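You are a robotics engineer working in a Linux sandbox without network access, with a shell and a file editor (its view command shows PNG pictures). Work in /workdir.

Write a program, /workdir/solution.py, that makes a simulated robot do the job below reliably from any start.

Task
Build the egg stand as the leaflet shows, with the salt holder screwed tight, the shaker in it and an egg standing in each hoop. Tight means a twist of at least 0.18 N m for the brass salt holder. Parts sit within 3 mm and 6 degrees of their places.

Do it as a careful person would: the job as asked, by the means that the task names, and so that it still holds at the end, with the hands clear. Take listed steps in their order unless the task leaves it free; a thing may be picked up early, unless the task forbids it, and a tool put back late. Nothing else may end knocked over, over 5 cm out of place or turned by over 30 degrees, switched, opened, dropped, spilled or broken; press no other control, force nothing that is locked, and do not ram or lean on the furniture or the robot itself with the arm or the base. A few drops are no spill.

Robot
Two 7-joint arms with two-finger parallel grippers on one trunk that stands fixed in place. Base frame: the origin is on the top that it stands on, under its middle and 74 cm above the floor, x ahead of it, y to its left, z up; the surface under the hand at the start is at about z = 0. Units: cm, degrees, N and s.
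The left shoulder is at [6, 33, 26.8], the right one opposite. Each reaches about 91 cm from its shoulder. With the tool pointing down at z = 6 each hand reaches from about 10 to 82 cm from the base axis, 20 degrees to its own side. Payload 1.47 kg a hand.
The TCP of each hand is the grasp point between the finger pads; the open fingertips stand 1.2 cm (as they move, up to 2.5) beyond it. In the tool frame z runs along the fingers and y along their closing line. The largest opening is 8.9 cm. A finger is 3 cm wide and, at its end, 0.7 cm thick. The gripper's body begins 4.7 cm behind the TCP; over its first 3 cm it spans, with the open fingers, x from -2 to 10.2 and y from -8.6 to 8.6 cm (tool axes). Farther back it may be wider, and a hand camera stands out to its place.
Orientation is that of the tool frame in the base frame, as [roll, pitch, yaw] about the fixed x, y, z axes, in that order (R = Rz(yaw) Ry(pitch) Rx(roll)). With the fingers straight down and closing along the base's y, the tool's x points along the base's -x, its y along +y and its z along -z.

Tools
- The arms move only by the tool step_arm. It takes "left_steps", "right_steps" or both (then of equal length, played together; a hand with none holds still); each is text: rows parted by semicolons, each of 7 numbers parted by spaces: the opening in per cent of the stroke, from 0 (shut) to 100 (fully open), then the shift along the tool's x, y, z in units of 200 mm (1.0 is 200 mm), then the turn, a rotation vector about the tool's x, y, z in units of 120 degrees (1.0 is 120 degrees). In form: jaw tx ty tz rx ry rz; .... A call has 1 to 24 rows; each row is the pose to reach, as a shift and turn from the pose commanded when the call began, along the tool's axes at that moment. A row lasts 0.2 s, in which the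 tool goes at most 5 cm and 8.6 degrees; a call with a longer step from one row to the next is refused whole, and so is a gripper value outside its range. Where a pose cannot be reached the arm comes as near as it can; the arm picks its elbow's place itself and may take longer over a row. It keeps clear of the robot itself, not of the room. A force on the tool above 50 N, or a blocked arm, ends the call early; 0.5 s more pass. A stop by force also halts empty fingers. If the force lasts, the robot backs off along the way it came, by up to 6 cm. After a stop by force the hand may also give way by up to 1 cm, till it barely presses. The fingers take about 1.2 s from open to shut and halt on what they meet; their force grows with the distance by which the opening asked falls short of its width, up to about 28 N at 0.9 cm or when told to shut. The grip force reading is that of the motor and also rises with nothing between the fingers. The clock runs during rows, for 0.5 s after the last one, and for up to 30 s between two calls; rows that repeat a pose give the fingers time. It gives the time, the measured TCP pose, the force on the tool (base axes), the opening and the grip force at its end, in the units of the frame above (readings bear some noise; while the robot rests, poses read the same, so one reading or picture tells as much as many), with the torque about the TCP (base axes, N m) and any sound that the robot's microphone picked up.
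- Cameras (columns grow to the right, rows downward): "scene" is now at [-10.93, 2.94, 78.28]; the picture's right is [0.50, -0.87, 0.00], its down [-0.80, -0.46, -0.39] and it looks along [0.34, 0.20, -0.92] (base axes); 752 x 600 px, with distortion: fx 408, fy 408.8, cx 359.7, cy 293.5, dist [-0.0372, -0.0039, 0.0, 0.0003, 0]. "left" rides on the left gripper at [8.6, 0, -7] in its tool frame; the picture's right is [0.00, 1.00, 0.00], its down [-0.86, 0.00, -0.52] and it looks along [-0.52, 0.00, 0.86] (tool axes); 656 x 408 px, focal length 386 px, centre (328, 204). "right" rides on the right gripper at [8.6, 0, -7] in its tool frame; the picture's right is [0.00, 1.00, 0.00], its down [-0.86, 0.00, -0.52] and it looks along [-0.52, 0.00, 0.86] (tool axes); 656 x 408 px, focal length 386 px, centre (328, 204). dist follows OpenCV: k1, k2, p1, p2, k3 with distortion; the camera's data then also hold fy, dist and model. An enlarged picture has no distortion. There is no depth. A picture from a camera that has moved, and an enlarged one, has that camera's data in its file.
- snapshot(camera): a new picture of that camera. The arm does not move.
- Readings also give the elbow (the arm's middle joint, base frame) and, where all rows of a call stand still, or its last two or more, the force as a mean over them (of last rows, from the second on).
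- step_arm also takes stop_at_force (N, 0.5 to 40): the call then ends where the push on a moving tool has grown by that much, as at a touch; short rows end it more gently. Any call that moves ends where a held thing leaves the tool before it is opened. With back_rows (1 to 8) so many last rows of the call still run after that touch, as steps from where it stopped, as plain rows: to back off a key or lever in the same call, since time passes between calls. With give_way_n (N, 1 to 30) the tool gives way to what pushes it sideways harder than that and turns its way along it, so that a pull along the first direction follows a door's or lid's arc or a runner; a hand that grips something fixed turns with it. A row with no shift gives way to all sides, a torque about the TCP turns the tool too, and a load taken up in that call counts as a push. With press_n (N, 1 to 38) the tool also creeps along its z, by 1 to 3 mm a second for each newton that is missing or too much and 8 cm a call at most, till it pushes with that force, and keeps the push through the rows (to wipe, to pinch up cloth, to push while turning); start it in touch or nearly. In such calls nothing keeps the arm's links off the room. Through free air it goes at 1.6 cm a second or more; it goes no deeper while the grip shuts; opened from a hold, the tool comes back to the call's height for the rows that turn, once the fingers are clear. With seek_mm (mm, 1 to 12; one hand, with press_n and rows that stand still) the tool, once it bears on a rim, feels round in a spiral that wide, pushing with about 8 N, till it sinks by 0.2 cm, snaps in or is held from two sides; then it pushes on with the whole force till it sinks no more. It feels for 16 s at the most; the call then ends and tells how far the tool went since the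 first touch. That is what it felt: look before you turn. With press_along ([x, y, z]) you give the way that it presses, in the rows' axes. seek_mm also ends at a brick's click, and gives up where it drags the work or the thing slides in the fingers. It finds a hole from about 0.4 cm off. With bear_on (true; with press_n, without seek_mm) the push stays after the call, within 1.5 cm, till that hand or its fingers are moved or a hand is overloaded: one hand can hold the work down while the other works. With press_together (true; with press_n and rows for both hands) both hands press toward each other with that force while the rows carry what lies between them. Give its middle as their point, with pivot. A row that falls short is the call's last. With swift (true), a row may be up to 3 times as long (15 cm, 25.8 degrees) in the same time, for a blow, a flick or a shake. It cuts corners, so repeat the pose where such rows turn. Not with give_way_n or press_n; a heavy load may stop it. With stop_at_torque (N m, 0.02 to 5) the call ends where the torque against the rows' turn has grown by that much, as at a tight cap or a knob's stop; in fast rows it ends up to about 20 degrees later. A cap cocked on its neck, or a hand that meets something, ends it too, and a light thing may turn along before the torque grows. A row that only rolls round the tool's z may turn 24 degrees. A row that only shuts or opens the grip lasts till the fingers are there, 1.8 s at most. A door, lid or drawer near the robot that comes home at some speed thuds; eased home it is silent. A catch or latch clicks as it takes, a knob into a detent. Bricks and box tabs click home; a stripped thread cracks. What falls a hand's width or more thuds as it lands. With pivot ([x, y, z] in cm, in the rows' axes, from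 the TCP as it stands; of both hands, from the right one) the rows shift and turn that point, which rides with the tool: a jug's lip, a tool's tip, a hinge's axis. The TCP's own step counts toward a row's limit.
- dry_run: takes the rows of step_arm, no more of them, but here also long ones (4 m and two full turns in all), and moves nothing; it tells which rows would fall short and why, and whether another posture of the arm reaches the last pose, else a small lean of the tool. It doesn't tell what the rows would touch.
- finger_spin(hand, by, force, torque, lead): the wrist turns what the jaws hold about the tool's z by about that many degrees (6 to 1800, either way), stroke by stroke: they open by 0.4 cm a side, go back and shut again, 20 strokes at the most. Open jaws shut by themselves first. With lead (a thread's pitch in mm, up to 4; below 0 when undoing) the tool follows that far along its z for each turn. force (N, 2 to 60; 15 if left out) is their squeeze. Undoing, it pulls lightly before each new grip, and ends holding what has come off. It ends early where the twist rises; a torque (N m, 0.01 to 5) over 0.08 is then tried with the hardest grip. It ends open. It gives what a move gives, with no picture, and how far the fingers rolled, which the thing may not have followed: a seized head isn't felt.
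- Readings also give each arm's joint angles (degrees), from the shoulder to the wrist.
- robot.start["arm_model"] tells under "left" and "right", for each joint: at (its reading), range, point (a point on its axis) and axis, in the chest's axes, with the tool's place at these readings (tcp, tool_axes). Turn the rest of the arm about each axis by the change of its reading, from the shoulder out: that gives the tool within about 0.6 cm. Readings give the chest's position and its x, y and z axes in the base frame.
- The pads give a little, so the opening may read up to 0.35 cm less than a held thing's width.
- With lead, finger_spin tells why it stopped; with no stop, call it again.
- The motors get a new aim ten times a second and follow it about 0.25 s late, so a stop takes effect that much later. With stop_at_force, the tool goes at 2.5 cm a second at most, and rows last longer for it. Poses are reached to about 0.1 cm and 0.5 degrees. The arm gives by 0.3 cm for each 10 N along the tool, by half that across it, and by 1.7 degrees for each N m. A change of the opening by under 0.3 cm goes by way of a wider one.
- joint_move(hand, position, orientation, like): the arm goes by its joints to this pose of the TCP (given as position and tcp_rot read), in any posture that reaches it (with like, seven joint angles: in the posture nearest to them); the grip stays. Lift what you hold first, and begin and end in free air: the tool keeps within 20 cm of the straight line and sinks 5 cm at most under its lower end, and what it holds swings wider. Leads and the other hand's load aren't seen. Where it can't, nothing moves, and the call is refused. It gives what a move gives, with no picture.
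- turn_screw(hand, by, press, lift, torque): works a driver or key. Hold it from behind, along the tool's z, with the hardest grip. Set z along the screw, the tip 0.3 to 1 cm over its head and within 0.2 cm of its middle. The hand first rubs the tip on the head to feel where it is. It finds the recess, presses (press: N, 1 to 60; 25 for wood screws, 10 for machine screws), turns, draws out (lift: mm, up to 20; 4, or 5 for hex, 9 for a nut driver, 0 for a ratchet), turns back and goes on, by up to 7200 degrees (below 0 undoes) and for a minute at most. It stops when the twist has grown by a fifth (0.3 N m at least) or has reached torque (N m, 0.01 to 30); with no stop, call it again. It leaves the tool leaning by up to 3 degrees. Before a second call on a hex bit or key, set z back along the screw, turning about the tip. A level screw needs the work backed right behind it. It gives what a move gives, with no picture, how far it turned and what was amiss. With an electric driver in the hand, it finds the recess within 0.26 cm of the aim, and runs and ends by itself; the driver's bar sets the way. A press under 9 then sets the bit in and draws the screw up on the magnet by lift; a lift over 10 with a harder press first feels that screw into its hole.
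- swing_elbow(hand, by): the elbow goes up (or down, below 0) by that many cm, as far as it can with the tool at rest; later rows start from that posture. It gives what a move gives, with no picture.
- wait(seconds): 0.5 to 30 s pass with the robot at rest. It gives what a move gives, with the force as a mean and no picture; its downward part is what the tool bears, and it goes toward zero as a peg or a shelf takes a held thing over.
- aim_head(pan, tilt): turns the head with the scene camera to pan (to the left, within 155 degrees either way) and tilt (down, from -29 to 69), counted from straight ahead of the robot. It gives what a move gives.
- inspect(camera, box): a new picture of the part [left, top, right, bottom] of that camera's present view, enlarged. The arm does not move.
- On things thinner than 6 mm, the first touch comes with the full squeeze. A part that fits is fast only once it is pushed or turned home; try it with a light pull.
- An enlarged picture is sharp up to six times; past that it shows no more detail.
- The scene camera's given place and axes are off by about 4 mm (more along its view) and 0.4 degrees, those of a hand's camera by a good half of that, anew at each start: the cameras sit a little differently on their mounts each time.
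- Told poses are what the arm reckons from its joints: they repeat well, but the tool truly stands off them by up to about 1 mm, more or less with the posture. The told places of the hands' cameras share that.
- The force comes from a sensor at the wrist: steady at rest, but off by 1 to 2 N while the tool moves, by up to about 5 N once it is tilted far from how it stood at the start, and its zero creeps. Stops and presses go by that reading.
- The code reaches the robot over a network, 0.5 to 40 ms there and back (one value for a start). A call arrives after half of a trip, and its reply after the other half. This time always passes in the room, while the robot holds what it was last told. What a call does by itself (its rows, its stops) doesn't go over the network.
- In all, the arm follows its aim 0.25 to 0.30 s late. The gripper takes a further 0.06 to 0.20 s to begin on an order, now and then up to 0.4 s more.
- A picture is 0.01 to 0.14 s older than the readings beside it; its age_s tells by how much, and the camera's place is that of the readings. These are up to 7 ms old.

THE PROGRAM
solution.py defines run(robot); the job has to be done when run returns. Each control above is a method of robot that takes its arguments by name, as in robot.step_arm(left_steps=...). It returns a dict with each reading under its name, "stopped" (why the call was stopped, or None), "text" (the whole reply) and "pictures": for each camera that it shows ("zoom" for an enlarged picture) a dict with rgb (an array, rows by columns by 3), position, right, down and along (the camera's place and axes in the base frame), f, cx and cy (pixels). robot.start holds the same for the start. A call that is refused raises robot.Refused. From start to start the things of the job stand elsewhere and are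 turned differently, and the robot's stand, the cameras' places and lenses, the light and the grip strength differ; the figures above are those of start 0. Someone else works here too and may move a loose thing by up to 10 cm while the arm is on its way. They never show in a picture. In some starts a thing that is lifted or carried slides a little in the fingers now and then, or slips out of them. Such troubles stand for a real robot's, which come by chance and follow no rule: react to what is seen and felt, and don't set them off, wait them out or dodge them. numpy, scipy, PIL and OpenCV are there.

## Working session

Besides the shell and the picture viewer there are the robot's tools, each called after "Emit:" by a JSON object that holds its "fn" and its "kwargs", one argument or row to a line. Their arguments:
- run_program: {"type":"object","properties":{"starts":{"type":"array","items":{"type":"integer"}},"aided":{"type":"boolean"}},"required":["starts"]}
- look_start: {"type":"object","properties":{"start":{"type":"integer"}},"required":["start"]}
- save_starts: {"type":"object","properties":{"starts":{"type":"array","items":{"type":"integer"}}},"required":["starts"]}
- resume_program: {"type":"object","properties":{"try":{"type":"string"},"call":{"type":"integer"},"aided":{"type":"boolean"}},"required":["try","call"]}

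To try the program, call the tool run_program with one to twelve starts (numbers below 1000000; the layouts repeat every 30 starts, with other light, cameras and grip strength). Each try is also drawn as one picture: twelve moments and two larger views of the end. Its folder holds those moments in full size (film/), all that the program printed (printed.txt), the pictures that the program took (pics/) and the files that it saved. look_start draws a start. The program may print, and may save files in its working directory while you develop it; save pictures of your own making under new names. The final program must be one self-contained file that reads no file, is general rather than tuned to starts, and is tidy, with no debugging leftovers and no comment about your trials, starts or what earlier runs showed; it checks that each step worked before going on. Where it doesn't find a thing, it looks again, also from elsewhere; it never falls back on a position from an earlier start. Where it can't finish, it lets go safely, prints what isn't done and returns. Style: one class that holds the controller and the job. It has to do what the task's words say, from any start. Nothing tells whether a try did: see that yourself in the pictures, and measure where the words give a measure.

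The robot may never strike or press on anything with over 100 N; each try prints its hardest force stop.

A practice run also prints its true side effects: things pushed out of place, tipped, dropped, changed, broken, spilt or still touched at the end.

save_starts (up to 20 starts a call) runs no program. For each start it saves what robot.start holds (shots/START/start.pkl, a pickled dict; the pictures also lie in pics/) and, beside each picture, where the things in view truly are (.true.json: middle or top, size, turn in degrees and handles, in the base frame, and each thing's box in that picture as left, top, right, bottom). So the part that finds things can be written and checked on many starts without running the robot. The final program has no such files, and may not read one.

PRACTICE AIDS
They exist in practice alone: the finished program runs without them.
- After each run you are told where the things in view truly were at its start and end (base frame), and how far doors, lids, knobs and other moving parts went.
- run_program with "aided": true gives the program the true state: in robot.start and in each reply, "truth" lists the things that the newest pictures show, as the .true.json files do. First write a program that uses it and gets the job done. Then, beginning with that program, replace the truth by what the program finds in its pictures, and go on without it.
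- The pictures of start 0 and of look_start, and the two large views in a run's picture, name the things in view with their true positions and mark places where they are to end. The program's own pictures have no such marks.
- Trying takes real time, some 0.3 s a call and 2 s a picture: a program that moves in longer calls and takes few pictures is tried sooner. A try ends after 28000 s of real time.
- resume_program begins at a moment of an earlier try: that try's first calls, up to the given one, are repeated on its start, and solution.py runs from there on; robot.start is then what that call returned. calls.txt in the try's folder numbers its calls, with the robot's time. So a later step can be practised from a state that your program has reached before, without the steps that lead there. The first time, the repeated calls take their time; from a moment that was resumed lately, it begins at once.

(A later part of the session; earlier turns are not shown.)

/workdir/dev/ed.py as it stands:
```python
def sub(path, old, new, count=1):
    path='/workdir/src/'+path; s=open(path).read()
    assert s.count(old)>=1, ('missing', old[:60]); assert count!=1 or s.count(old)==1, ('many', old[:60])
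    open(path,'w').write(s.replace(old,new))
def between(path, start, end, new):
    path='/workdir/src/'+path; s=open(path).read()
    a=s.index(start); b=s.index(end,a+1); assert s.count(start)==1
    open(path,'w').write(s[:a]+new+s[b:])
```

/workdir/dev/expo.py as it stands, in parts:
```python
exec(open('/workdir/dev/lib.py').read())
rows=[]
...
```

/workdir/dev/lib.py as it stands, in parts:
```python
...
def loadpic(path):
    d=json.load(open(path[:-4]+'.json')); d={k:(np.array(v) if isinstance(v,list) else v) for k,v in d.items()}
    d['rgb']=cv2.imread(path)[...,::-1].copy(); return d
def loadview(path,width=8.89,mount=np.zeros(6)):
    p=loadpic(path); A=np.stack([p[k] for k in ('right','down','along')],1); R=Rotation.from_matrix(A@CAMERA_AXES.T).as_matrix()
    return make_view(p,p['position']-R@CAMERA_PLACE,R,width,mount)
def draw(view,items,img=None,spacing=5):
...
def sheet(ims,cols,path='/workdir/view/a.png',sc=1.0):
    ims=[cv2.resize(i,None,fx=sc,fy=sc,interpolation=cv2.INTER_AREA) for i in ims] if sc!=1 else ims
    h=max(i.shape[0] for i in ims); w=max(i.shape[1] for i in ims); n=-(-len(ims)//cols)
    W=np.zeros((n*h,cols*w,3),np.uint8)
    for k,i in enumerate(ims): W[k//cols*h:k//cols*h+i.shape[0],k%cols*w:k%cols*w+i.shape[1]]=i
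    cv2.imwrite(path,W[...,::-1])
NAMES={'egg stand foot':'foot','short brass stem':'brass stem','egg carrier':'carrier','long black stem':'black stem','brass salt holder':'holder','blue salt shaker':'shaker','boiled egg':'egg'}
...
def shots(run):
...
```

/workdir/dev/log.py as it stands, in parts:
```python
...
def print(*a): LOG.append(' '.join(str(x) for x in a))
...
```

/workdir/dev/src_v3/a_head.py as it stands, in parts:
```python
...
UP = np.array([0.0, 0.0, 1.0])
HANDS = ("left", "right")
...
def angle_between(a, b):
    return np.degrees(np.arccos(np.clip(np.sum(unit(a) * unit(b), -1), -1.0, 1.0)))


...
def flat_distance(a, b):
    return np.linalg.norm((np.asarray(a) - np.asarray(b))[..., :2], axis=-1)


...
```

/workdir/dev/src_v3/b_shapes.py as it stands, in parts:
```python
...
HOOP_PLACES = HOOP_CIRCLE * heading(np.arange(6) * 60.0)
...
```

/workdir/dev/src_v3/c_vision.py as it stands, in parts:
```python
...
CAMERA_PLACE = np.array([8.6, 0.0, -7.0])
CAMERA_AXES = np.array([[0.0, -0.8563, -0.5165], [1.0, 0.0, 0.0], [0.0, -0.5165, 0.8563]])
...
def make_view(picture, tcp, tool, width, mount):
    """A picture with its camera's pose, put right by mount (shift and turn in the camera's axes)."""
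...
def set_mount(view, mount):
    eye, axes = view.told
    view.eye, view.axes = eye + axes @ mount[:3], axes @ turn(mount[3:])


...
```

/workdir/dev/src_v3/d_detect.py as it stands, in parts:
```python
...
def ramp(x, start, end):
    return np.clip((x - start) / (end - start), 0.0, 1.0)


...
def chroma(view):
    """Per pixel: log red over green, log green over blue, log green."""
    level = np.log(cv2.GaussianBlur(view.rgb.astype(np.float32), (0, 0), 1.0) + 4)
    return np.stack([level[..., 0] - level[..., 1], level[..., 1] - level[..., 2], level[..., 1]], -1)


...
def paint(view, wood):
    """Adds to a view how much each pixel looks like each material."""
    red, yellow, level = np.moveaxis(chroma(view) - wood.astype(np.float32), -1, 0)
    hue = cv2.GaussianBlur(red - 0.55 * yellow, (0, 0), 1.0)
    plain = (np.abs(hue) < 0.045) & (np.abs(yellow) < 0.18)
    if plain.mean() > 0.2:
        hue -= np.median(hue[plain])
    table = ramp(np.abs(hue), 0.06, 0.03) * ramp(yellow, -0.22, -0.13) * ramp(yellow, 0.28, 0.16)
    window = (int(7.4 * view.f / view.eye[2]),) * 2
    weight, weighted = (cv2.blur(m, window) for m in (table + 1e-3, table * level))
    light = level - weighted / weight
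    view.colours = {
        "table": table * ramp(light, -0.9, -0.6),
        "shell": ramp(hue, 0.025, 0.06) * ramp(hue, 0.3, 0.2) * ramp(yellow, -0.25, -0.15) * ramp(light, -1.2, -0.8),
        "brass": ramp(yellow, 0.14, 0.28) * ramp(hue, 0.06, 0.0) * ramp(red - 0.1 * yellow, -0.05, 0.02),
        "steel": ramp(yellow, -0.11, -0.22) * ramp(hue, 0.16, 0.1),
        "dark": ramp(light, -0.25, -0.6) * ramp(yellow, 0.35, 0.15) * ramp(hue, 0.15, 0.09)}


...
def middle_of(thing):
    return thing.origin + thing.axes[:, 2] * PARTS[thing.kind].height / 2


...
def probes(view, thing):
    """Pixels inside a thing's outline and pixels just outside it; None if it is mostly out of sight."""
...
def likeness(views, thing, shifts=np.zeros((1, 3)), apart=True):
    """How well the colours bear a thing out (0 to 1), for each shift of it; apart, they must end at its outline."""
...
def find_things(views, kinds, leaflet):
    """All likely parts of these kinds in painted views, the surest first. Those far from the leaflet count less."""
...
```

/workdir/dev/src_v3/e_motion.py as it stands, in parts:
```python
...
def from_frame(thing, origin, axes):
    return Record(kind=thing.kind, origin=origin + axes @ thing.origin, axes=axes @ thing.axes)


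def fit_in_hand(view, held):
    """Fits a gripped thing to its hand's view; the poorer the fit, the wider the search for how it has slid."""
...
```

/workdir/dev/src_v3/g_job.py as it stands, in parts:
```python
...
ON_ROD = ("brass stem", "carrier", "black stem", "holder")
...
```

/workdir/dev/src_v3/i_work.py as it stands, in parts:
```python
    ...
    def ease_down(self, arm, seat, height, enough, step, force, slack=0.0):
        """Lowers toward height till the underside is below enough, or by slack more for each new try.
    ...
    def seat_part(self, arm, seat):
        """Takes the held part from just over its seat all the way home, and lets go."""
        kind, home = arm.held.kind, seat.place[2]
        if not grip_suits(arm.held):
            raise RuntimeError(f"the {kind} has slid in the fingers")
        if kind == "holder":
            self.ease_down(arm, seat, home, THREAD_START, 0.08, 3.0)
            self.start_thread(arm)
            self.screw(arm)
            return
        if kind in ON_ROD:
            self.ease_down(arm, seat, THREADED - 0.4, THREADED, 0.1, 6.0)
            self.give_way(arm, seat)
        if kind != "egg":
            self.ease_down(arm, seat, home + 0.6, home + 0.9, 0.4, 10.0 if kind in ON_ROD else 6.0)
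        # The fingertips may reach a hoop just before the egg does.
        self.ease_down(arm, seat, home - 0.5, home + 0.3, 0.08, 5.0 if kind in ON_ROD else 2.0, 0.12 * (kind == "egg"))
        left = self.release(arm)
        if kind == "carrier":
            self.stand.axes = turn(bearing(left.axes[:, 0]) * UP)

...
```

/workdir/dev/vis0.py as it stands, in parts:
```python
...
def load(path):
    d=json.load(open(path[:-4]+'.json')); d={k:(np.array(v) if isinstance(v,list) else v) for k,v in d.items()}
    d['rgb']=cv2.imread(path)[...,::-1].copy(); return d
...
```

View /workdir/view/a.png

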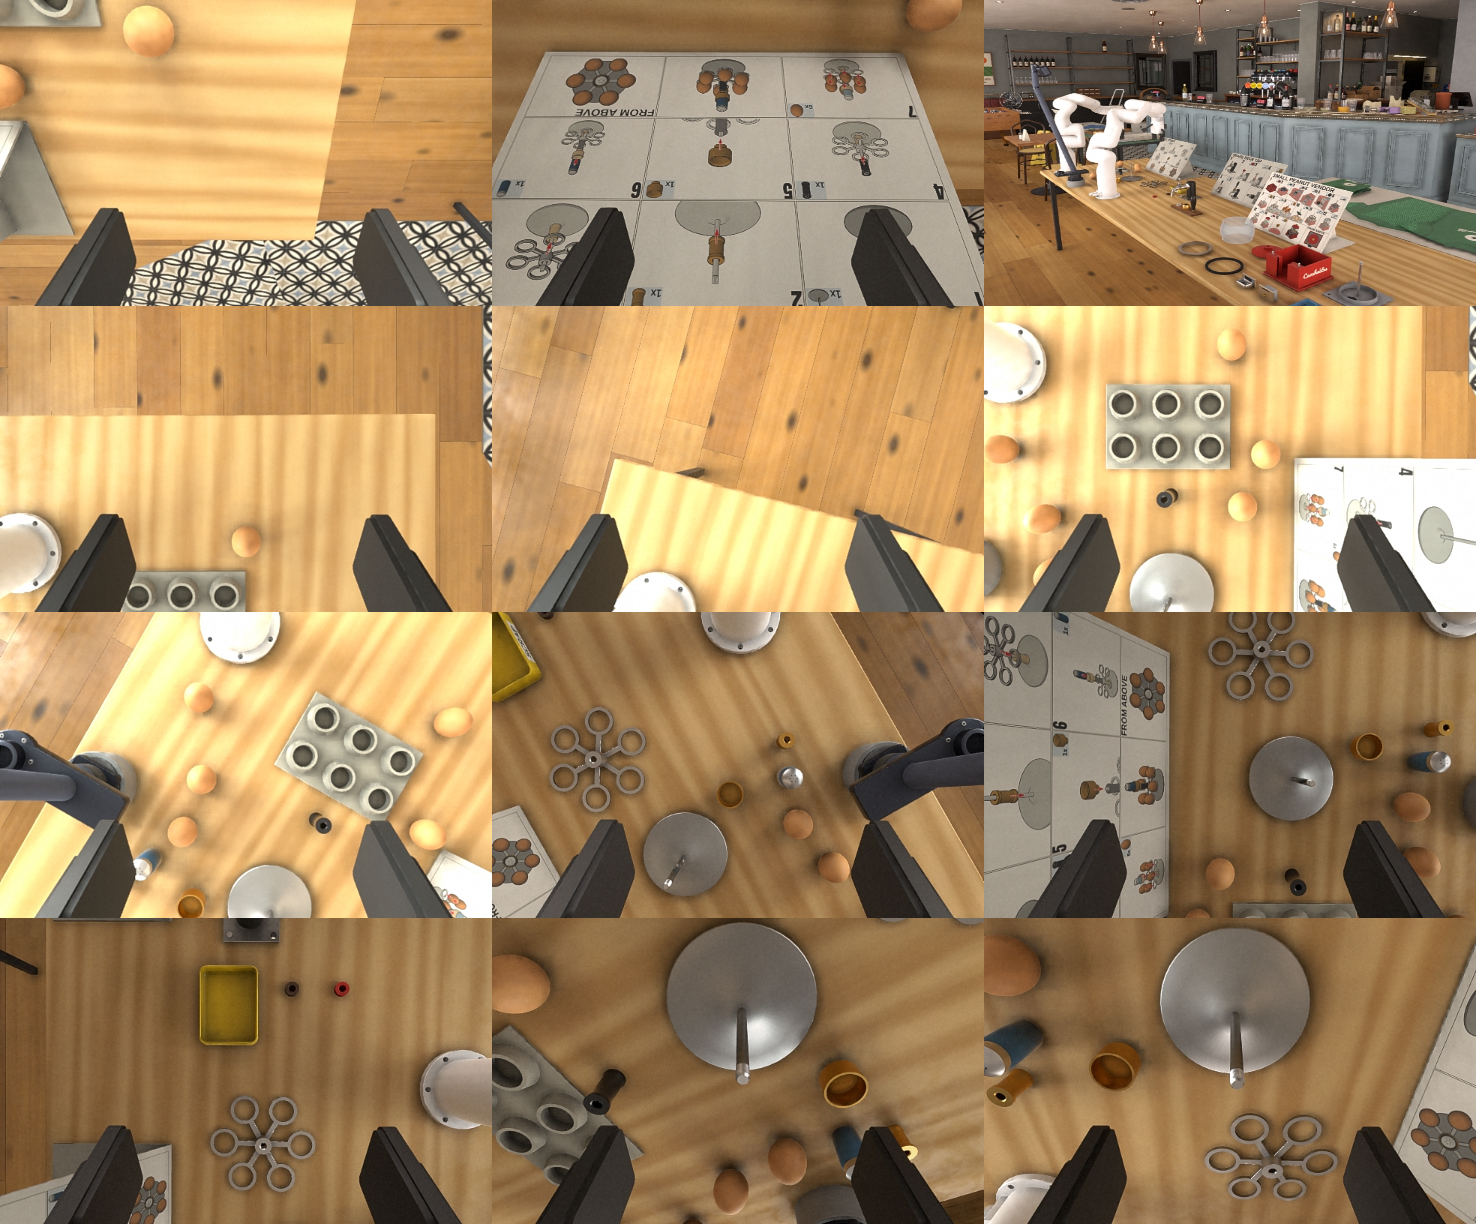

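Emit:
{"fn": "save_starts", "kwargs": {
  "starts": [1000,1001,1002,1003,1004,1005,1006,1007,1008,1009,1010,1011,1012,1013,1014,1015,1016,1017,1018,1019]
}}

```text
shots/1000: start.pkl, pics/000_scene.true.json, pics/000_right.true.json, pics/000_left.true.json
shots/1001: start.pkl, pics/000_scene.true.json, pics/000_right.true.json, pics/000_left.true.json
shots/1002: start.pkl, pics/000_scene.true.json, pics/000_right.true.json, pics/000_left.true.json
shots/1003: start.pkl, pics/000_scene.true.json, pics/000_right.true.json, pics/000_left.true.json
shots/1004: start.pkl, pics/000_scene.true.json, pics/000_right.true.json, pics/000_left.true.json
shots/1005: start.pkl, pics/000_scene.true.json, pics/000_right.true.json, pics/000_left.true.json
shots/1006: start.pkl, pics/000_scene.true.json, pics/000_right.true.json, pics/000_left.true.json
shots/1007: start.pkl, pics/000_scene.true.json, pics/000_right.true.json, pics/000_left.true.json
shots/1008: start.pkl, pics/000_scene.true.json, pics/000_right.true.json, pics/000_left.true.json
shots/1009: start.pkl, pics/000_scene.true.json, pics/000_right.true.json, pics/000_left.true.json
shots/1010: start.pkl, pics/000_scene.true.json, pics/000_right.true.json, pics/000_left.true.json
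shots/1011: start.pkl, pics/000_scene.true.json, pics/000_right.true.json, pics/000_left.true.json
shots/1012: start.pkl, pics/000_scene.true.json, pics/000_right.true.json, pics/000_left.true.json
shots/1013: start.pkl, pics/000_scene.true.json, pics/000_right.true.json, pics/000_left.true.json
shots/1014: start.pkl, pics/000_scene.true.json, pics/000_right.true.json, pics/000_left.true.json
shots/1015: start.pkl, pics/000_scene.true.json, pics/000_right.true.json, pics/000_left.true.json
shots/1016: start.pkl, pics/000_scene.true.json, pics/000_right.true.json, pics/000_left.true.json
shots/1017: start.pkl, pics/000_scene.true.json, pics/000_right.true.json, pics/000_left.true.json
shots/1018: start.pkl, pics/000_scene.true.json, pics/000_right.true.json, pics/000_left.true.json
shots/1019: start.pkl, pics/000_scene.true.json, pics/000_right.true.json, pics/000_left.true.json
```

```bash
cd /workdir && rm -f view/a.png && python3 - <<'EOF'
exec(open('/workdir/dev/lib.py').read())
rows=[]
seen=set()
for d in sorted(glob.glob('runs/*')+glob.glob('shots/*')):
    s=int(d.replace('start','/').split('/')[-1])
    if s in seen: continue
    fs=[d+f'/pics/000_{h}.png' for h in HANDS]
    if not all(os.path.exists(f) for f in fs): continue
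    seen.add(s)
    for h,f in zip(HANDS,fs):
        im=cv2.imread(f)
        g=im[...,1].astype(float)
        rows.append((g.mean(),np.median(g[380:400,60:130]),(im[...,2]>250).mean(),s,h[0]))
rows.sort(key=lambda r:-r[1])
print(len(rows))
for r in rows[:14]+rows[-6:]: print(np.round(r[:3],2),r[3:])
print(np.percentile([r[1] for r in rows],[1,5,25,50,75,95,99]))
print([ (r[3],r[4],round(r[0]),r[1]) for r in rows if r[3]%30==355%30])
print(np.percentile([r[0] for r in rows],[0,1,5,25,50,75,95,99,100]))
EOF
```

```text
294
[164.69  80.     0.25] (355, 'l')
[101.08  80.     0.  ] (1004, 'l')
[155.62  79.     0.  ] (1005, 'l')
[120.11  78.     0.  ] (40, 'l')
[120.51  75.     0.  ] (4, 'l')
[135.24  74.     0.  ] (33, 'l')
[96.01 73.    0.  ] (137, 'l')
[125.09  72.     0.  ] (4, 'r')
[89.93 71.    0.  ] (240, 'l')
[79.93 71.    0.  ] (353, 'l')
[148.98  70.     0.01] (23, 'r')
[142.55  70.     0.  ] (258, 'r')
[116.13  70.     0.  ] (1012, 'l')
[115.18  69.5    0.  ] (1008, 'r')
[94.1 24.   0. ] (306, 'l')
[92.54 24.    0.  ] (1001, 'l')
[104.23  23.     0.  ] (2, 'l')
[90.05 23.    0.  ] (220, 'l')
[85.6 22.   0. ] (38, 'l')
[88.59 21.    0.  ] (128, 'l')
[23.    25.825 33.    43.5   55.    69.    78.07 ]
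[(355, 'l', 165, np.float64(80.0)), (1015, 'l', 90, np.float64(64.0)), (265, 'r', 115, np.float64(60.0)), (265, 'l', 109, np.float64(53.0)), (355, 'r', 132, np.float64(53.0)), (1015, 'r', 129, np.float64(32.0)), (25, 'r', 118, np.float64(31.0)), (25, 'l', 96, np.float64(26.0))]
[ 77.195  80.574  86.445  98.533 107.216 117.14  130.757 149.179 164.687]
```

```bash
cd /workdir && rm -f view/a.png && cp src/d_detect.py /tmp/d_old.py && python3 - <<'EOF'
exec(open('dev/ed.py').read())
sub('d_detect.py','''    hue = cv2.GaussianBlur(red - 0.55 * yellow, (0, 0), 1.0)
    plain''','''    hue = cv2.GaussianBlur(red - 0.55 * yellow, (0, 0), 1.0)
    glare = cv2.dilate((view.rgb[..., 0] > 250).astype(np.uint8), np.ones((3, 3), np.uint8))
    if 0.05 < glare.mean() < 0.9:       # where red is cut off, the hue is taken from the nearest sound pixel
        nearest = ndimage.distance_transform_edt(glare, return_distances=False, return_indices=True)
        hue = np.maximum(hue, cv2.GaussianBlur(hue[tuple(nearest)], (0, 0), 2.0))
    plain''')
EOF
cat > dev/v355.py <<'EOF'
exec(open('/workdir/dev/lib.py').read())
new=paint
ns=dict(globals()); exec(open('/tmp/d_old.py').read(),ns); old=ns['paint']
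S=shots('033_start355')
wood={v.d.hand:v.d.wood for v in S if v.d.wood is not None}
ims=[]
L=[v for v in S if v.d.hand=='left']
for v in L[2:4]+[v for v in S if v.d.n in (286,328)]:
    ims.append(v.rgb)
    for p in (old,new):
        p(v,wood['left']); c=v.colours
        ims.append((255*np.stack([c['shell'],0.5*c['table'],c['brass']],-1)).astype(np.uint8))
sheet(ims,3,sc=0.75)
EOF
python3 dev/v355.py
```

```text
(no output)
```

View /workdir/view/a.png

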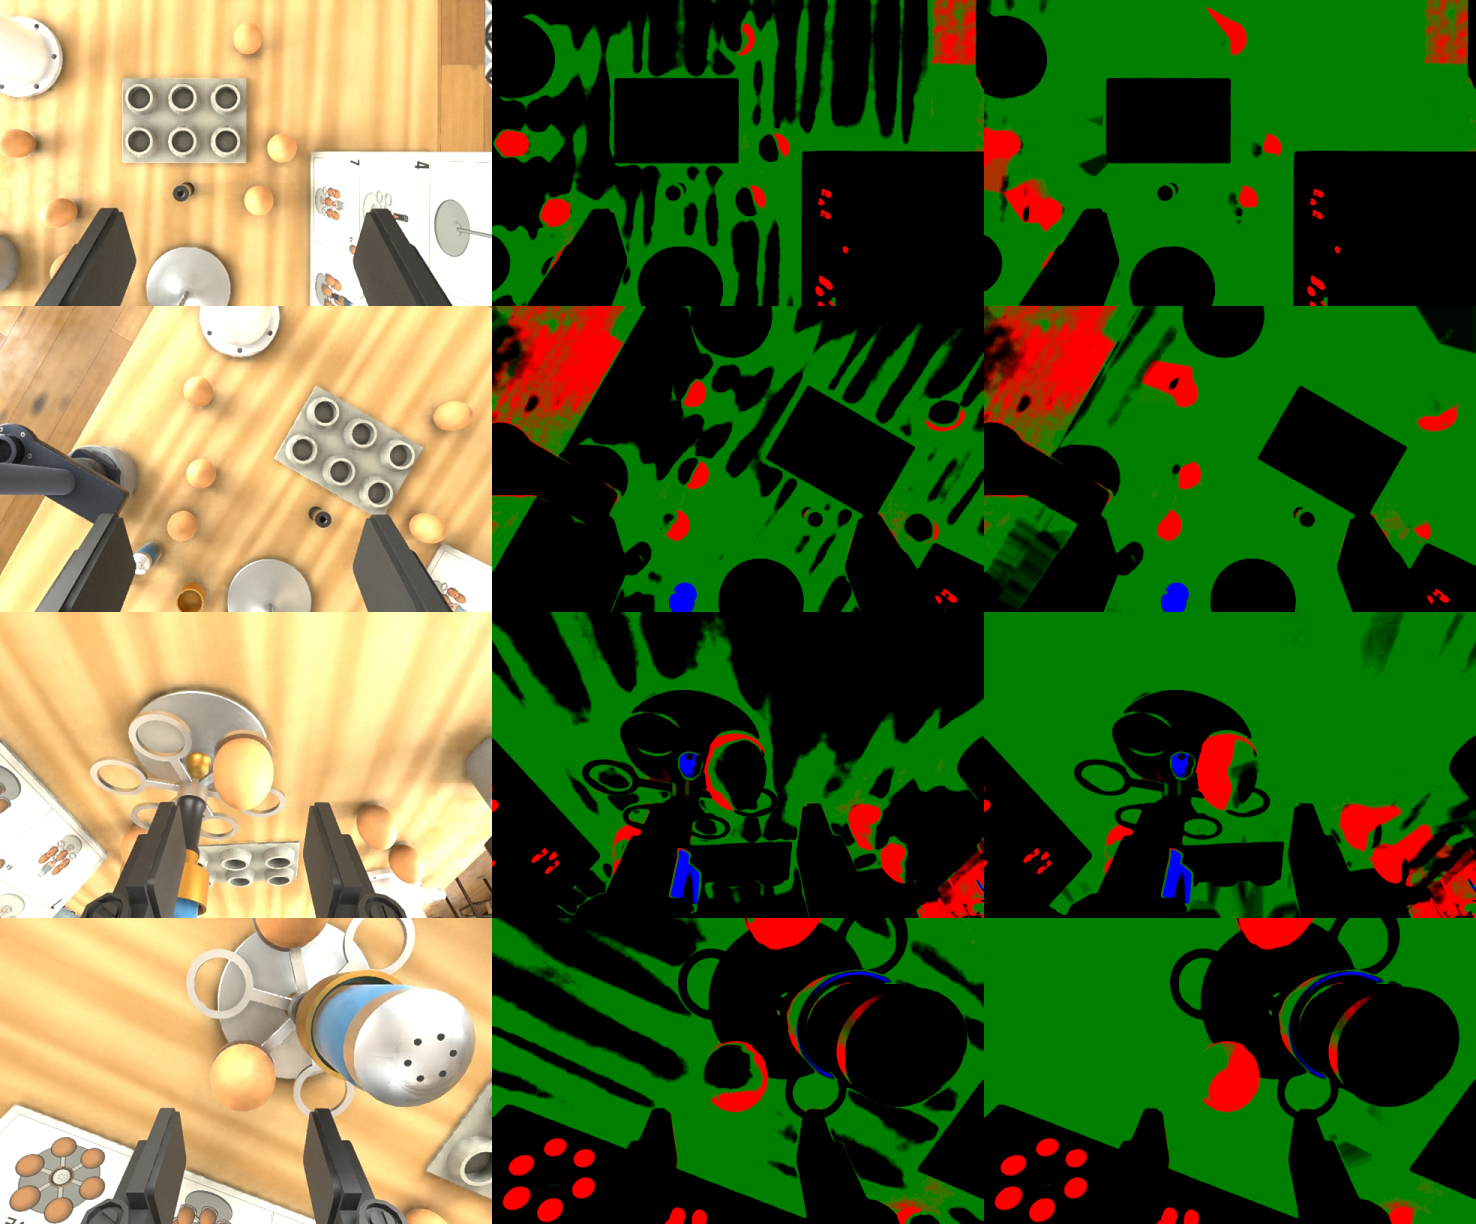

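```bash
cd /workdir && cat > dev/v355b.py <<'EOF'
exec(open('/workdir/dev/lib.py').read())
fill=paint
ns=dict(globals()); exec(open('/tmp/d_old.py').read(),ns); old=ns['paint']
def near(view,wood,R=0.03):
    old(view,wood)
    sound=1-cv2.dilate((view.rgb[...,0]>250).astype(np.float32),np.ones((3,3),np.uint8))
    if sound.mean()<0.95:
        s=R*view.f*20/view.eye[2]
        for k in ('shell','table'):
            c=view.colours[k]
            view.colours[k]=np.where(sound>0,c,np.maximum(c*(k=='shell'),cv2.GaussianBlur(c*sound,(0,0),s)/(cv2.GaussianBlur(sound,(0,0),s)+0.02)))
def half(view,wood,h=0.45):
    old(view,wood)
    glare=ramp(cv2.GaussianBlur(view.rgb[...,0].astype(np.float32),(0,0),1.0),246,252)
    if glare.mean()>0.05:
        yellow=chroma(view)[...,1]-wood[1]
        view.colours['shell']=np.maximum(view.colours['shell'],h*glare*ramp(yellow,-0.25,-0.15)).astype(np.float32)
S=shots('033_start355')
wood={v.d.hand:v.d.wood for v in S if v.d.wood is not None}
L=[v for v in S if v.d.hand=='left']
leaf=Record(**[v.d.leaflet for v in S if v.d.leaflet][0])
for name,p in (('old',old),('fill',fill),('near',near),('half',half)):
    V=[v for v in S[:7]]
    for v in S: p(v,wood[v.d.hand])
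    for v in V: set_mount(v,[w for w in S if w.d.hand==v.d.hand][-1].d.mount)
    print(name,'survey',[(int(round(t.origin[0])),int(round(t.origin[1])),round(t.score,2)) for t in find_things(V,['egg'],leaf)])
    print(name,'left only',[(int(round(t.origin[0])),int(round(t.origin[1])),round(t.score,2)) for t in find_things(V[:4],['egg'],leaf)])
    A=[];B=[];E=[]
    for v in L:
        for t in v.d.truth or []:
            if t['name']=='boiled egg' and np.linalg.norm(np.array(t['centre'])-v.eye)<40 and v.d.held is None:
                th=Record(kind='egg',axes=np.eye(3),origin=np.array(t['centre'])-2.85*UP)
                if probes(v,th) is None: continue
                if t['centre'][2]>6: B.append(likeness([v],th,apart=False)[0])
                else: A.append(likeness([v],th)[0])
        if v.d.stand is not None and v.d.held is None and v.d.n>250:
            for h in HOOP_PLACES:
                o=v.d.stand.origin+v.d.stand.axes@(h+4.85*UP); th=Record(kind='egg',axes=np.eye(3),origin=o)
                if probes(v,th) is not None and not any(t['name']=='boiled egg' and flat_distance(t['centre'],o)<2 for t in v.d.truth or []): E.append(likeness([v],th,apart=False)[0])
    for n,x in (('table eggs',A),('stand eggs',B),('empty',E)): print('   ',n,len(x),np.percentile(x,[0,10,25,50,90,100]).round(2))
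EOF
python3 dev/v355b.py
```

```text
old survey [(15, 0, np.float64(0.74)), (7, 19, np.float64(0.64)), (13, 9, np.float64(0.59)), (44, 10, np.float64(0.51)), (42, 35, np.float64(0.4)), (-8, -3, np.float64(0.26))]
old left only [(7, 19, np.float64(0.64)), (15, 0, np.float64(0.53)), (13, 9, np.float64(0.52)), (42, 35, np.float64(0.4)), (44, 11, np.float64(0.32))]
    table eggs 20 [0.08 0.27 0.51 0.74 0.92 0.97]
    stand eggs 100 [0.   0.15 0.33 0.52 0.81 1.  ]
    empty 54 [0.   0.   0.   0.   0.04 0.24]
fill survey [(15, 0, np.float64(0.78)), (13, 9, np.float64(0.64)), (42, 35, np.float64(0.58)), (7, 19, np.float64(0.57)), (44, 10, np.float64(0.54)), (47, 19, np.float64(0.35)), (-8, -3, np.float64(0.26))]
fill left only [(15, 0, np.float64(0.64)), (42, 35, np.float64(0.58)), (7, 19, np.float64(0.57)), (13, 9, np.float64(0.48)), (44, 11, np.float64(0.39)), (47, 19, np.float64(0.35))]
    table eggs 20 [0.27 0.31 0.54 0.73 0.95 0.98]
    stand eggs 100 [0.   0.33 0.55 0.73 0.93 1.  ]
    empty 54 [0.   0.   0.   0.   0.07 0.44]
near survey [(15, 0, np.float64(0.77)), (13, 9, np.float64(0.6)), (7, 19, np.float64(0.57)), (44, 10, np.float64(0.53)), (42, 35, np.float64(0.48)), (47, 19, np.float64(0.33)), (-8, -3, np.float64(0.26))]
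near left only [(15, 0, np.float64(0.61)), (7, 19, np.float64(0.57)), (13, 9, np.float64(0.54)), (42, 35, np.float64(0.48)), (44, 11, np.float64(0.37)), (47, 19, np.float64(0.33))]
    table eggs 20 [0.17 0.4  0.5  0.68 0.92 0.97]
    stand eggs 100 [0.   0.3  0.48 0.65 0.92 1.  ]
    empty 54 [0.   0.   0.   0.   0.08 0.36]
half survey [(15, 0, np.float64(0.8)), (13, 9, np.float64(0.64)), (44, 10, np.float64(0.6)), (42, 35, np.float64(0.55)), (7, 19, np.float64(0.5)), (47, 19, np.float64(0.47)), (-8, -3, np.float64(0.26))]
half left only [(15, 0, np.float64(0.71)), (42, 35, np.float64(0.55)), (44, 11, np.float64(0.55)), (7, 19, np.float64(0.5)), (13, 9, np.float64(0.48)), (47, 19, np.float64(0.47))]
    table eggs 20 [0.37 0.47 0.57 0.68 0.91 0.97]
    stand eggs 100 [0.   0.39 0.56 0.7  0.87 1.  ]
    empty 54 [0.   0.   0.   0.04 0.27 0.41]
```

```bash
cd /workdir && cp /tmp/d_old.py src/d_detect.py && python3 - <<'EOF'
exec(open('dev/ed.py').read())
sub('d_detect.py','''    table = ramp(np.abs(hue), 0.06, 0.03) * ramp(yellow, -0.22, -0.13) * ramp(yellow, 0.28, 0.16)
''','''    # Where glare cuts off the red, a pixel may be either wood or shell.
    glare = ramp(cv2.GaussianBlur(view.rgb[..., 0].astype(np.float32), (0, 0), 1.0), 246.0, 252.0)
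    table = np.maximum(ramp(np.abs(hue), 0.06, 0.03), glare) * ramp(yellow, -0.22, -0.13) * ramp(yellow, 0.28, 0.16)
    pink = np.maximum(ramp(hue, 0.025, 0.06) * ramp(hue, 0.3, 0.2), 0.45 * glare)
''')
sub('d_detect.py','''"shell": ramp(hue, 0.025, 0.06) * ramp(hue, 0.3, 0.2) * ramp(yellow''','''"shell": pink * ramp(yellow''')
EOF
sed -i "s/for name,p in (('old',old),('fill',fill),('near',near),('half',half)):/for name,p in (('new',fill),):/" dev/v355b.py; python3 dev/v355b.py; grep -n "def fit_in_hand" -A32 src/*.py | cut -d- -f3-; cat src/b_shapes.py
```

```text
new survey [(15, 0, np.float64(0.8)), (13, 9, np.float64(0.64)), (44, 10, np.float64(0.6)), (42, 35, np.float64(0.55)), (7, 19, np.float64(0.5)), (47, 19, np.float64(0.47)), (-8, -3, np.float64(0.26))]
new left only [(15, 0, np.float64(0.71)), (42, 35, np.float64(0.55)), (44, 11, np.float64(0.55)), (7, 19, np.float64(0.5)), (13, 9, np.float64(0.48)), (47, 19, np.float64(0.47))]
    table eggs 20 [0.37 0.47 0.57 0.68 0.91 0.97]
    stand eggs 100 [0.   0.39 0.56 0.69 0.86 1.  ]
    empty 54 [0.   0.   0.   0.04 0.27 0.41]
src/e_motion.py:252:def fit_in_hand(view, held):
    """Fits a gripped thing to its hand's view; the poorer the fit, the wider the search for how it has slid."""
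    bodies, frame = PARTS[held.kind].bodies, (view.tool, GRIPS[held.kind].at)
    pitch, spin = 0.5 if held.kind == "egg" else 2.0, 3.0 * (held.kind == "carrier")
    spins = np.outer(np.arange(-24.0, 25.0, 6.0) if spin else [0.0], held.axes[:, 2])
    rolls = np.outer([-16.0, -8.0, 0.0, 8.0, 16.0], view.tool[:, 0])
    pitches = np.outer([-22.0, -14.0, -7.0, 7.0, 14.0, 22.0], view.tool[:, 1])
    slides = np.array([[0.0, 0.0, 1.4], [1.0, 0.0, 0.7], [-1.0, 0.0, 0.7]]) @ view.tool.T

    def wider(fit, enough, margin, twists, shifts=(0.0,), roll=0.7):
        if fit[2] >= enough:
            return fit
        spread = [0.4, 0.15, 0.4, roll, pitch, spin]
        best = max((search_shape([view], bodies, held.origin + shift, held.axes, twists, 1.0, spread, *frame)
                    for shift in shifts), key=lambda found: found[2])
        return best if best[2] > fit[2] + margin else fit

    fit = fit_shape([view], bodies, held.origin, held.axes, [0.2, 0.15, 0.15, 0.7, pitch, spin], 0.3, *frame)
    fit = wider(fit, 0.85, 0.03, spins)
    if held.kind == "egg":
        fit = wider(fit, 0.8, 0.2, rolls, roll=5.0)
    fit = wider(fit, 0.65, max(0.2, 0.65 - fit[2]), spins, slides)
    return wider(fit, 0.55, 0.2, pitches)


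def aimed_shift(tcps, tools, target):
    """The level shift, of 5 cm at most, that brings a target to the middle of the hand camera's view."""
    eyes, along = tcps + tools @ CAMERA_PLACE, tools @ CAMERA_AXES[:, 2]
    shift = target - eyes - along * (target[2] - eyes[:, 2:]) / np.minimum(along[:, 2:], -0.1)
    return unit(shift * [1, 1, 0]) * np.minimum(flat_distance(shift, np.zeros(3)), 5.0)[:, None]


def upright_frames(held, yaw):


# ---------------------------------------------------------------- the parts' shapes

def lathe(profile, creases, at=(0.0, 0.0, 0.0)):
    """A turned body. The profile (radius, height) runs from its underside over the outside
    to its top; creases lists the corners that show as an edge from any side."""
    profile = np.array(profile, float)
    cell = 0.02
    solid = np.zeros((int(profile[:, 1].max() / cell) + 8, int(profile[:, 0].max() / cell) + 8), np.uint8)
    cv2.fillPoly(solid, [np.round(profile / cell).astype(np.int32) + [0, 3]], 1)
    solid = cv2.erode(solid, np.ones((3, 3), np.uint8))
    return Record(profile=profile, creases=list(creases), solid=solid > 0, cell=cell, at=np.array(at, float),
                  extent=float(np.hypot(2 * profile[:, 0].max(), profile[:, 1].max())))


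def stem_body(h):
    return lathe([(0.44, 0.1), (0.54, 0), (1.2, 0), (1.2, 0.3), (1.05, 0.65), (1.05, h - 0.65), (1.2, h - 0.3),
                  (1.2, h), (0.54, h), (0.44, h - 0.1), (0.44, h - 0.2)], creases=(0, 2, 7, 9))


def egg_body():
    t = np.linspace(0.0, math.pi, 41)
    radius = 2.2 * np.sin(t) * (1 + 0.075 * np.cos(t))
    return lathe(np.stack([radius, 2.85 * (1 - np.cos(t))], 1), creases=())


ROD_TOP = 12.87
HOLDER_ON_NECK = (55.8, 1.92)   # the lean and the middle's height of a holder that rests on its neck and its cup
HOOP_CIRCLE, HOOP_INNER, HOOP_OUTER, HOOP_HEIGHT = 6.2, 1.725, 2.255, 0.4
HOOP_PLACES = HOOP_CIRCLE * heading(np.arange(6) * 60.0)
HOOPS = [lathe([(HOOP_INNER, 0), (HOOP_OUTER, 0), (HOOP_OUTER, HOOP_HEIGHT), (HOOP_INNER, HOOP_HEIGHT)],
               creases=(2, 3), at=place) for place in HOOP_PLACES]

# A part's frame has its origin in the middle of its underside and z along its axis.
PARTS = {
    "foot": Record(radius=6.75, height=ROD_TOP, bodies=[
        lathe([(0, 0), (6.75, 0), (6.75, 0.6), (1.2, 2.1), (0, 2.1)], creases=(2,)),
        lathe([(0, 2.1), (0.4, 2.1), (0.4, 12.7), (0.3, ROD_TOP), (0, ROD_TOP)], creases=(3,))]),
    "brass stem": Record(radius=1.2, height=3.4, bodies=[stem_body(3.4)]),
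    "carrier": Record(radius=8.45, height=1.8, bodies=HOOPS + [
        lathe([(0.44, 0), (1.3, 0), (1.3, 1.8), (0.54, 1.8), (0.44, 1.7), (0.44, 1.6)], creases=(2, 4))]),
    "black stem": Record(radius=1.2, height=4.6, bodies=[stem_body(4.6)]),
    "holder": Record(radius=2.05, height=3.6, bodies=[
        lathe([(0.4, 0), (1.1, 0), (1.1, 1.4), (2.05, 1.4), (2.05, 3.6), (1.845, 3.6), (1.845, 1.7), (0, 1.7),
               (0, 1.0), (0.4, 1.0)], creases=(0, 1, 3, 4, 5))]),
    "shaker": Record(radius=1.6, height=6.3, bodies=[
        lathe([(0, 0), (1.5, 0), (1.6, 0.15), (1.6, 4.4), (1.48, 4.77), (1.48, 5.58), (0.7, 6.28), (0, 6.28)],
              creases=(1, 4, 5))]),
    "egg": Record(radius=2.2, height=5.7, bodies=[egg_body()]),
}


def is_inside(body, points):
    points = points - body.at
    row = np.round(points[..., 2] / body.cell).astype(int) + 3
    col = np.round(np.hypot(points[..., 0], points[..., 1]) / body.cell).astype(int)
    return body.solid[row.clip(0, body.solid.shape[0] - 1), col.clip(0, body.solid.shape[1] - 1)]


def body_edges(body, eye, gap):
    """Points about gap apart on the outline and creases of a body, with the edges' directions."""
    eye = eye - body.at
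    far, facing = max(math.hypot(eye[0], eye[1]), 1e-6), math.atan2(eye[1], eye[0])
    r, h = body.profile.T
    dr, dh = np.diff(r), np.diff(h)
    points, along = [], []
    for i in np.flatnonzero(r > 0.05):
        phi = np.linspace(0, 2 * math.pi, max(12, int(2 * math.pi * r[i] / gap)), endpoint=False)
        if i not in body.creases:
            if not 0 < i < len(r) - 1:
                continue
            lit = [dh[k] * (far * np.cos(phi - facing) - r[i]) - dr[k] * (eye[2] - h[i]) > 0 for k in (i - 1, i)]
            phi = phi[lit[0] != lit[1]]
        points.append(np.stack([r[i] * np.cos(phi), r[i] * np.sin(phi), np.full(len(phi), h[i])], 1))
        along.append(np.stack([-np.sin(phi), np.cos(phi), np.zeros(len(phi))], 1))
        if i not in body.creases and not body.creases:
            normal = np.stack([np.cos(phi) * (dh[i - 1] + dh[i]), np.sin(phi) * (dh[i - 1] + dh[i]),
                               np.full(len(phi), -dr[i - 1] - dr[i])], 1)
            along[-1] = unit(np.cross(normal, points[-1] - eye))
    for i in np.flatnonzero(np.abs(dh) > 1e-6):
        cosine = (r[i] + dr[i] / dh[i] * (eye[2] - h[i])) / far
        length = math.hypot(dr[i], dh[i])
        if abs(cosine) < 1:
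            count = max(1, round(length / gap))
            t = (np.arange(count) + 0.5) / count
            for phi in facing + np.array([1, -1]) * math.acos(cosine):
                out = np.array([math.cos(phi), math.sin(phi), 0.0])
                line = np.outer(r[i] + t * dr[i], out) + np.outer(h[i] + t * dh[i], UP)
                points.append(line)
                along.append(unit(np.cross(out * dh[i] - UP * dr[i], line - eye)))
    return np.concatenate(points) + body.at, np.concatenate(along)


def part_edges(bodies, origin, axes, eye, gap):
    """The edges of a part that are in sight from eye: points and directions in the base frame."""
    eye = axes.T @ (eye - origin)
    found = [body_edges(body, eye, gap) for body in bodies]
    points, along = (np.concatenate(column) for column in zip(*found))
    reach = max(body.extent for body in bodies)
    rays = points[:, None] + unit(eye - points)[:, None] * np.geomspace(0.08, reach, 40)[:, None]
    clear = ~np.any([is_inside(body, rays).any(1) for body in bodies], 0)
    return origin + points[clear] @ axes.T, along[clear] @ axes.T
```

```bash
cd /workdir && cat > dev/inhand.py <<'EOF'
exec(open('/workdir/dev/lib.py').read())
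C=[]
for f in sorted(glob.glob('/workdir/runs/0[23]*/shots.pkl')):
    run=f.split('/')[-2]
    for d in pickle.load(open(f,'rb')):
        if d['held'] and 'stem' in d['held']['kind'] and d['by'] in ('put','come_over','ease_down') and d['truth']:
            T=[t for t in d['truth'] if NAMES.get(t['name'])==d['held']['kind']]
            if T: C.append((run,d,T[0]))
pickle.dump(C,open('/tmp/inhand.pkl','wb')); print(len(C))
EOF
python3 dev/inhand.py; cat > dev/inhand2.py <<'EOF'
exec(open('/workdir/dev/lib.py').read())
C=pickle.load(open('/tmp/inhand.pkl','rb'))
R=[]
for run,d,t in C:
    if d['by']!='put': continue
    v=make_view(d['pic'],d['tcp'],d['tool'],d['width'],d['mount']); h=from_frame(Record(**d['held']),v.tcp,v.tool)
    f=fit_in_hand(v,h); e=middle_of(Record(kind=h.kind,origin=f[0],axes=f[1]))-t['centre']
    ang=angle_between(middle_of(h)-v.eye,-h.axes[:,2])
    R.append((ang,e[2],f[2]))
    if abs(e[2])>0.2: print(run,d['n'],h.kind,f'view {ang:.0f}',e,'prior',middle_of(h)-t['centre'],f'sup {f[2]:.2f}')
R=np.array(R)
for a,b in ((0,20),(20,30),(30,45),(45,180)):
    m=(R[:,0]>=a)&(R[:,0]<b)
    if m.any(): print(a,b,m.sum(),np.percentile(np.abs(R[m,1]),[50,90,100]),np.percentile(R[m,2],[0,10,50]))
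EOF
python3 dev/inhand2.py
```

```text
310
022_start236 56 brass stem view 13 [-0.046  0.04   0.285] prior [-0.042  0.08   0.258] sup 0.84
023_start265 53 brass stem view 14 [0.083 0.246 0.266] prior [ 0.054  0.092 -0.011] sup 0.84
033_start355 83 brass stem view 15 [-0.224  0.066  0.362] prior [-0.105  0.035  0.483] sup 0.88
033_start355 120 brass stem view 13 [-0.206  0.107  0.36 ] prior [-0.229  0.05   0.792] sup 0.91
0 20 44 [0.054 0.157 0.362] [0.745 0.79  0.856]
20 30 11 [0.053 0.136 0.165] [0.705 0.737 0.793]
30 45 42 [0.054 0.141 0.189] [0.83  0.868 0.92 ]
45 180 24 [0.043 0.079 0.182] [0.857 0.873 0.942]
```

```bash
cd /workdir && rm -f view/a.png && python3 - <<'EOF'
exec(open('dev/ed.py').read())
sub('i_work.py','''        if kind != "egg":
            self.ease_down(arm, seat, home + 0.6, home + 0.9, 0.4, 10.0 if kind in ON_ROD else 6.0)
        # The fingertips may reach a hoop just before the egg does.
        self.ease_down(arm, seat, home - 0.5, home + 0.3, 0.08, 5.0 if kind in ON_ROD else 2.0, 0.12 * (kind == "egg"))
''','''        # The fingertips may reach a hoop just before the egg does; a stem that is on the rod slides home by itself.
        slack = 0.12 * (kind == "egg") + 0.3 * ("stem" in kind)
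        if kind != "egg":
            self.ease_down(arm, seat, home + 0.6, home + 0.9, 0.4, 10.0 if kind in ON_ROD else 6.0, slack)
        self.ease_down(arm, seat, home - 0.5, home + 0.3, 0.08, 5.0 if kind in ON_ROD else 2.0, slack)
''')
exec(open('/workdir/dev/lib.py').read())
fs=sorted(glob.glob('runs/032_start357/pics/*.png'))[13:31]
for f in fs:
    p=loadpic(f); A=np.stack([p[k] for k in ('right','down','along')],1); R=A@CAMERA_AXES.T
    print(f[-14:],p['position']-R@CAMERA_PLACE,R[:,2])
sheet([cv2.imread(f)[100:408,170:490,::-1] for f in fs[1:16]],5)
EOF
```

```text
s/047_left.png [ 36.454 -11.574  18.981] [-0.005  0.001 -1.   ]
s/049_left.png [ 36.43  -11.55   19.003] [ 0.001  0.001 -1.   ]
s/053_left.png [ 36.481 -11.565  19.012] [-0.002 -0.002 -1.   ]
s/058_left.png [ 38.022 -38.629  11.545] [ 0.017 -0.498 -0.867]
s/070_left.png [37.411 -8.112 19.476] [-0.131 -0.483 -0.866]
s/075_left.png [ 36.58  -10.782  17.499] [-0.134 -0.498 -0.857]
s/083_left.png [ 36.577 -10.82    7.441] [-0.135 -0.497 -0.857]
s/088_left.png [ 36.566 -10.775   7.437] [-0.131 -0.497 -0.858]
s/092_left.png [ 36.556 -10.819   7.441] [-0.132 -0.495 -0.859]
s/097_left.png [ 36.552 -10.827   7.447] [-0.134 -0.489 -0.862]
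s/101_left.png [ 36.553 -10.945   7.407] [-0.137 -0.497 -0.857]
s/106_left.png [ 36.589 -11.032   7.162] [-0.137 -0.499 -0.856]
s/111_left.png [39.105 -9.029 19.626] [-0.364 -0.363 -0.858]
s/116_left.png [ 36.786 -10.802  17.711] [-0.372 -0.369 -0.852]
s/125_left.png [ 36.753 -10.822   7.193] [-0.38  -0.381 -0.843]
s/130_left.png [ 36.784 -10.806   7.178] [-0.382 -0.38  -0.842]
s/134_left.png [ 36.795 -10.811   7.179] [-0.382 -0.38  -0.843]
s/139_left.png [ 36.805 -10.832   7.179] [-0.382 -0.38  -0.843]
```

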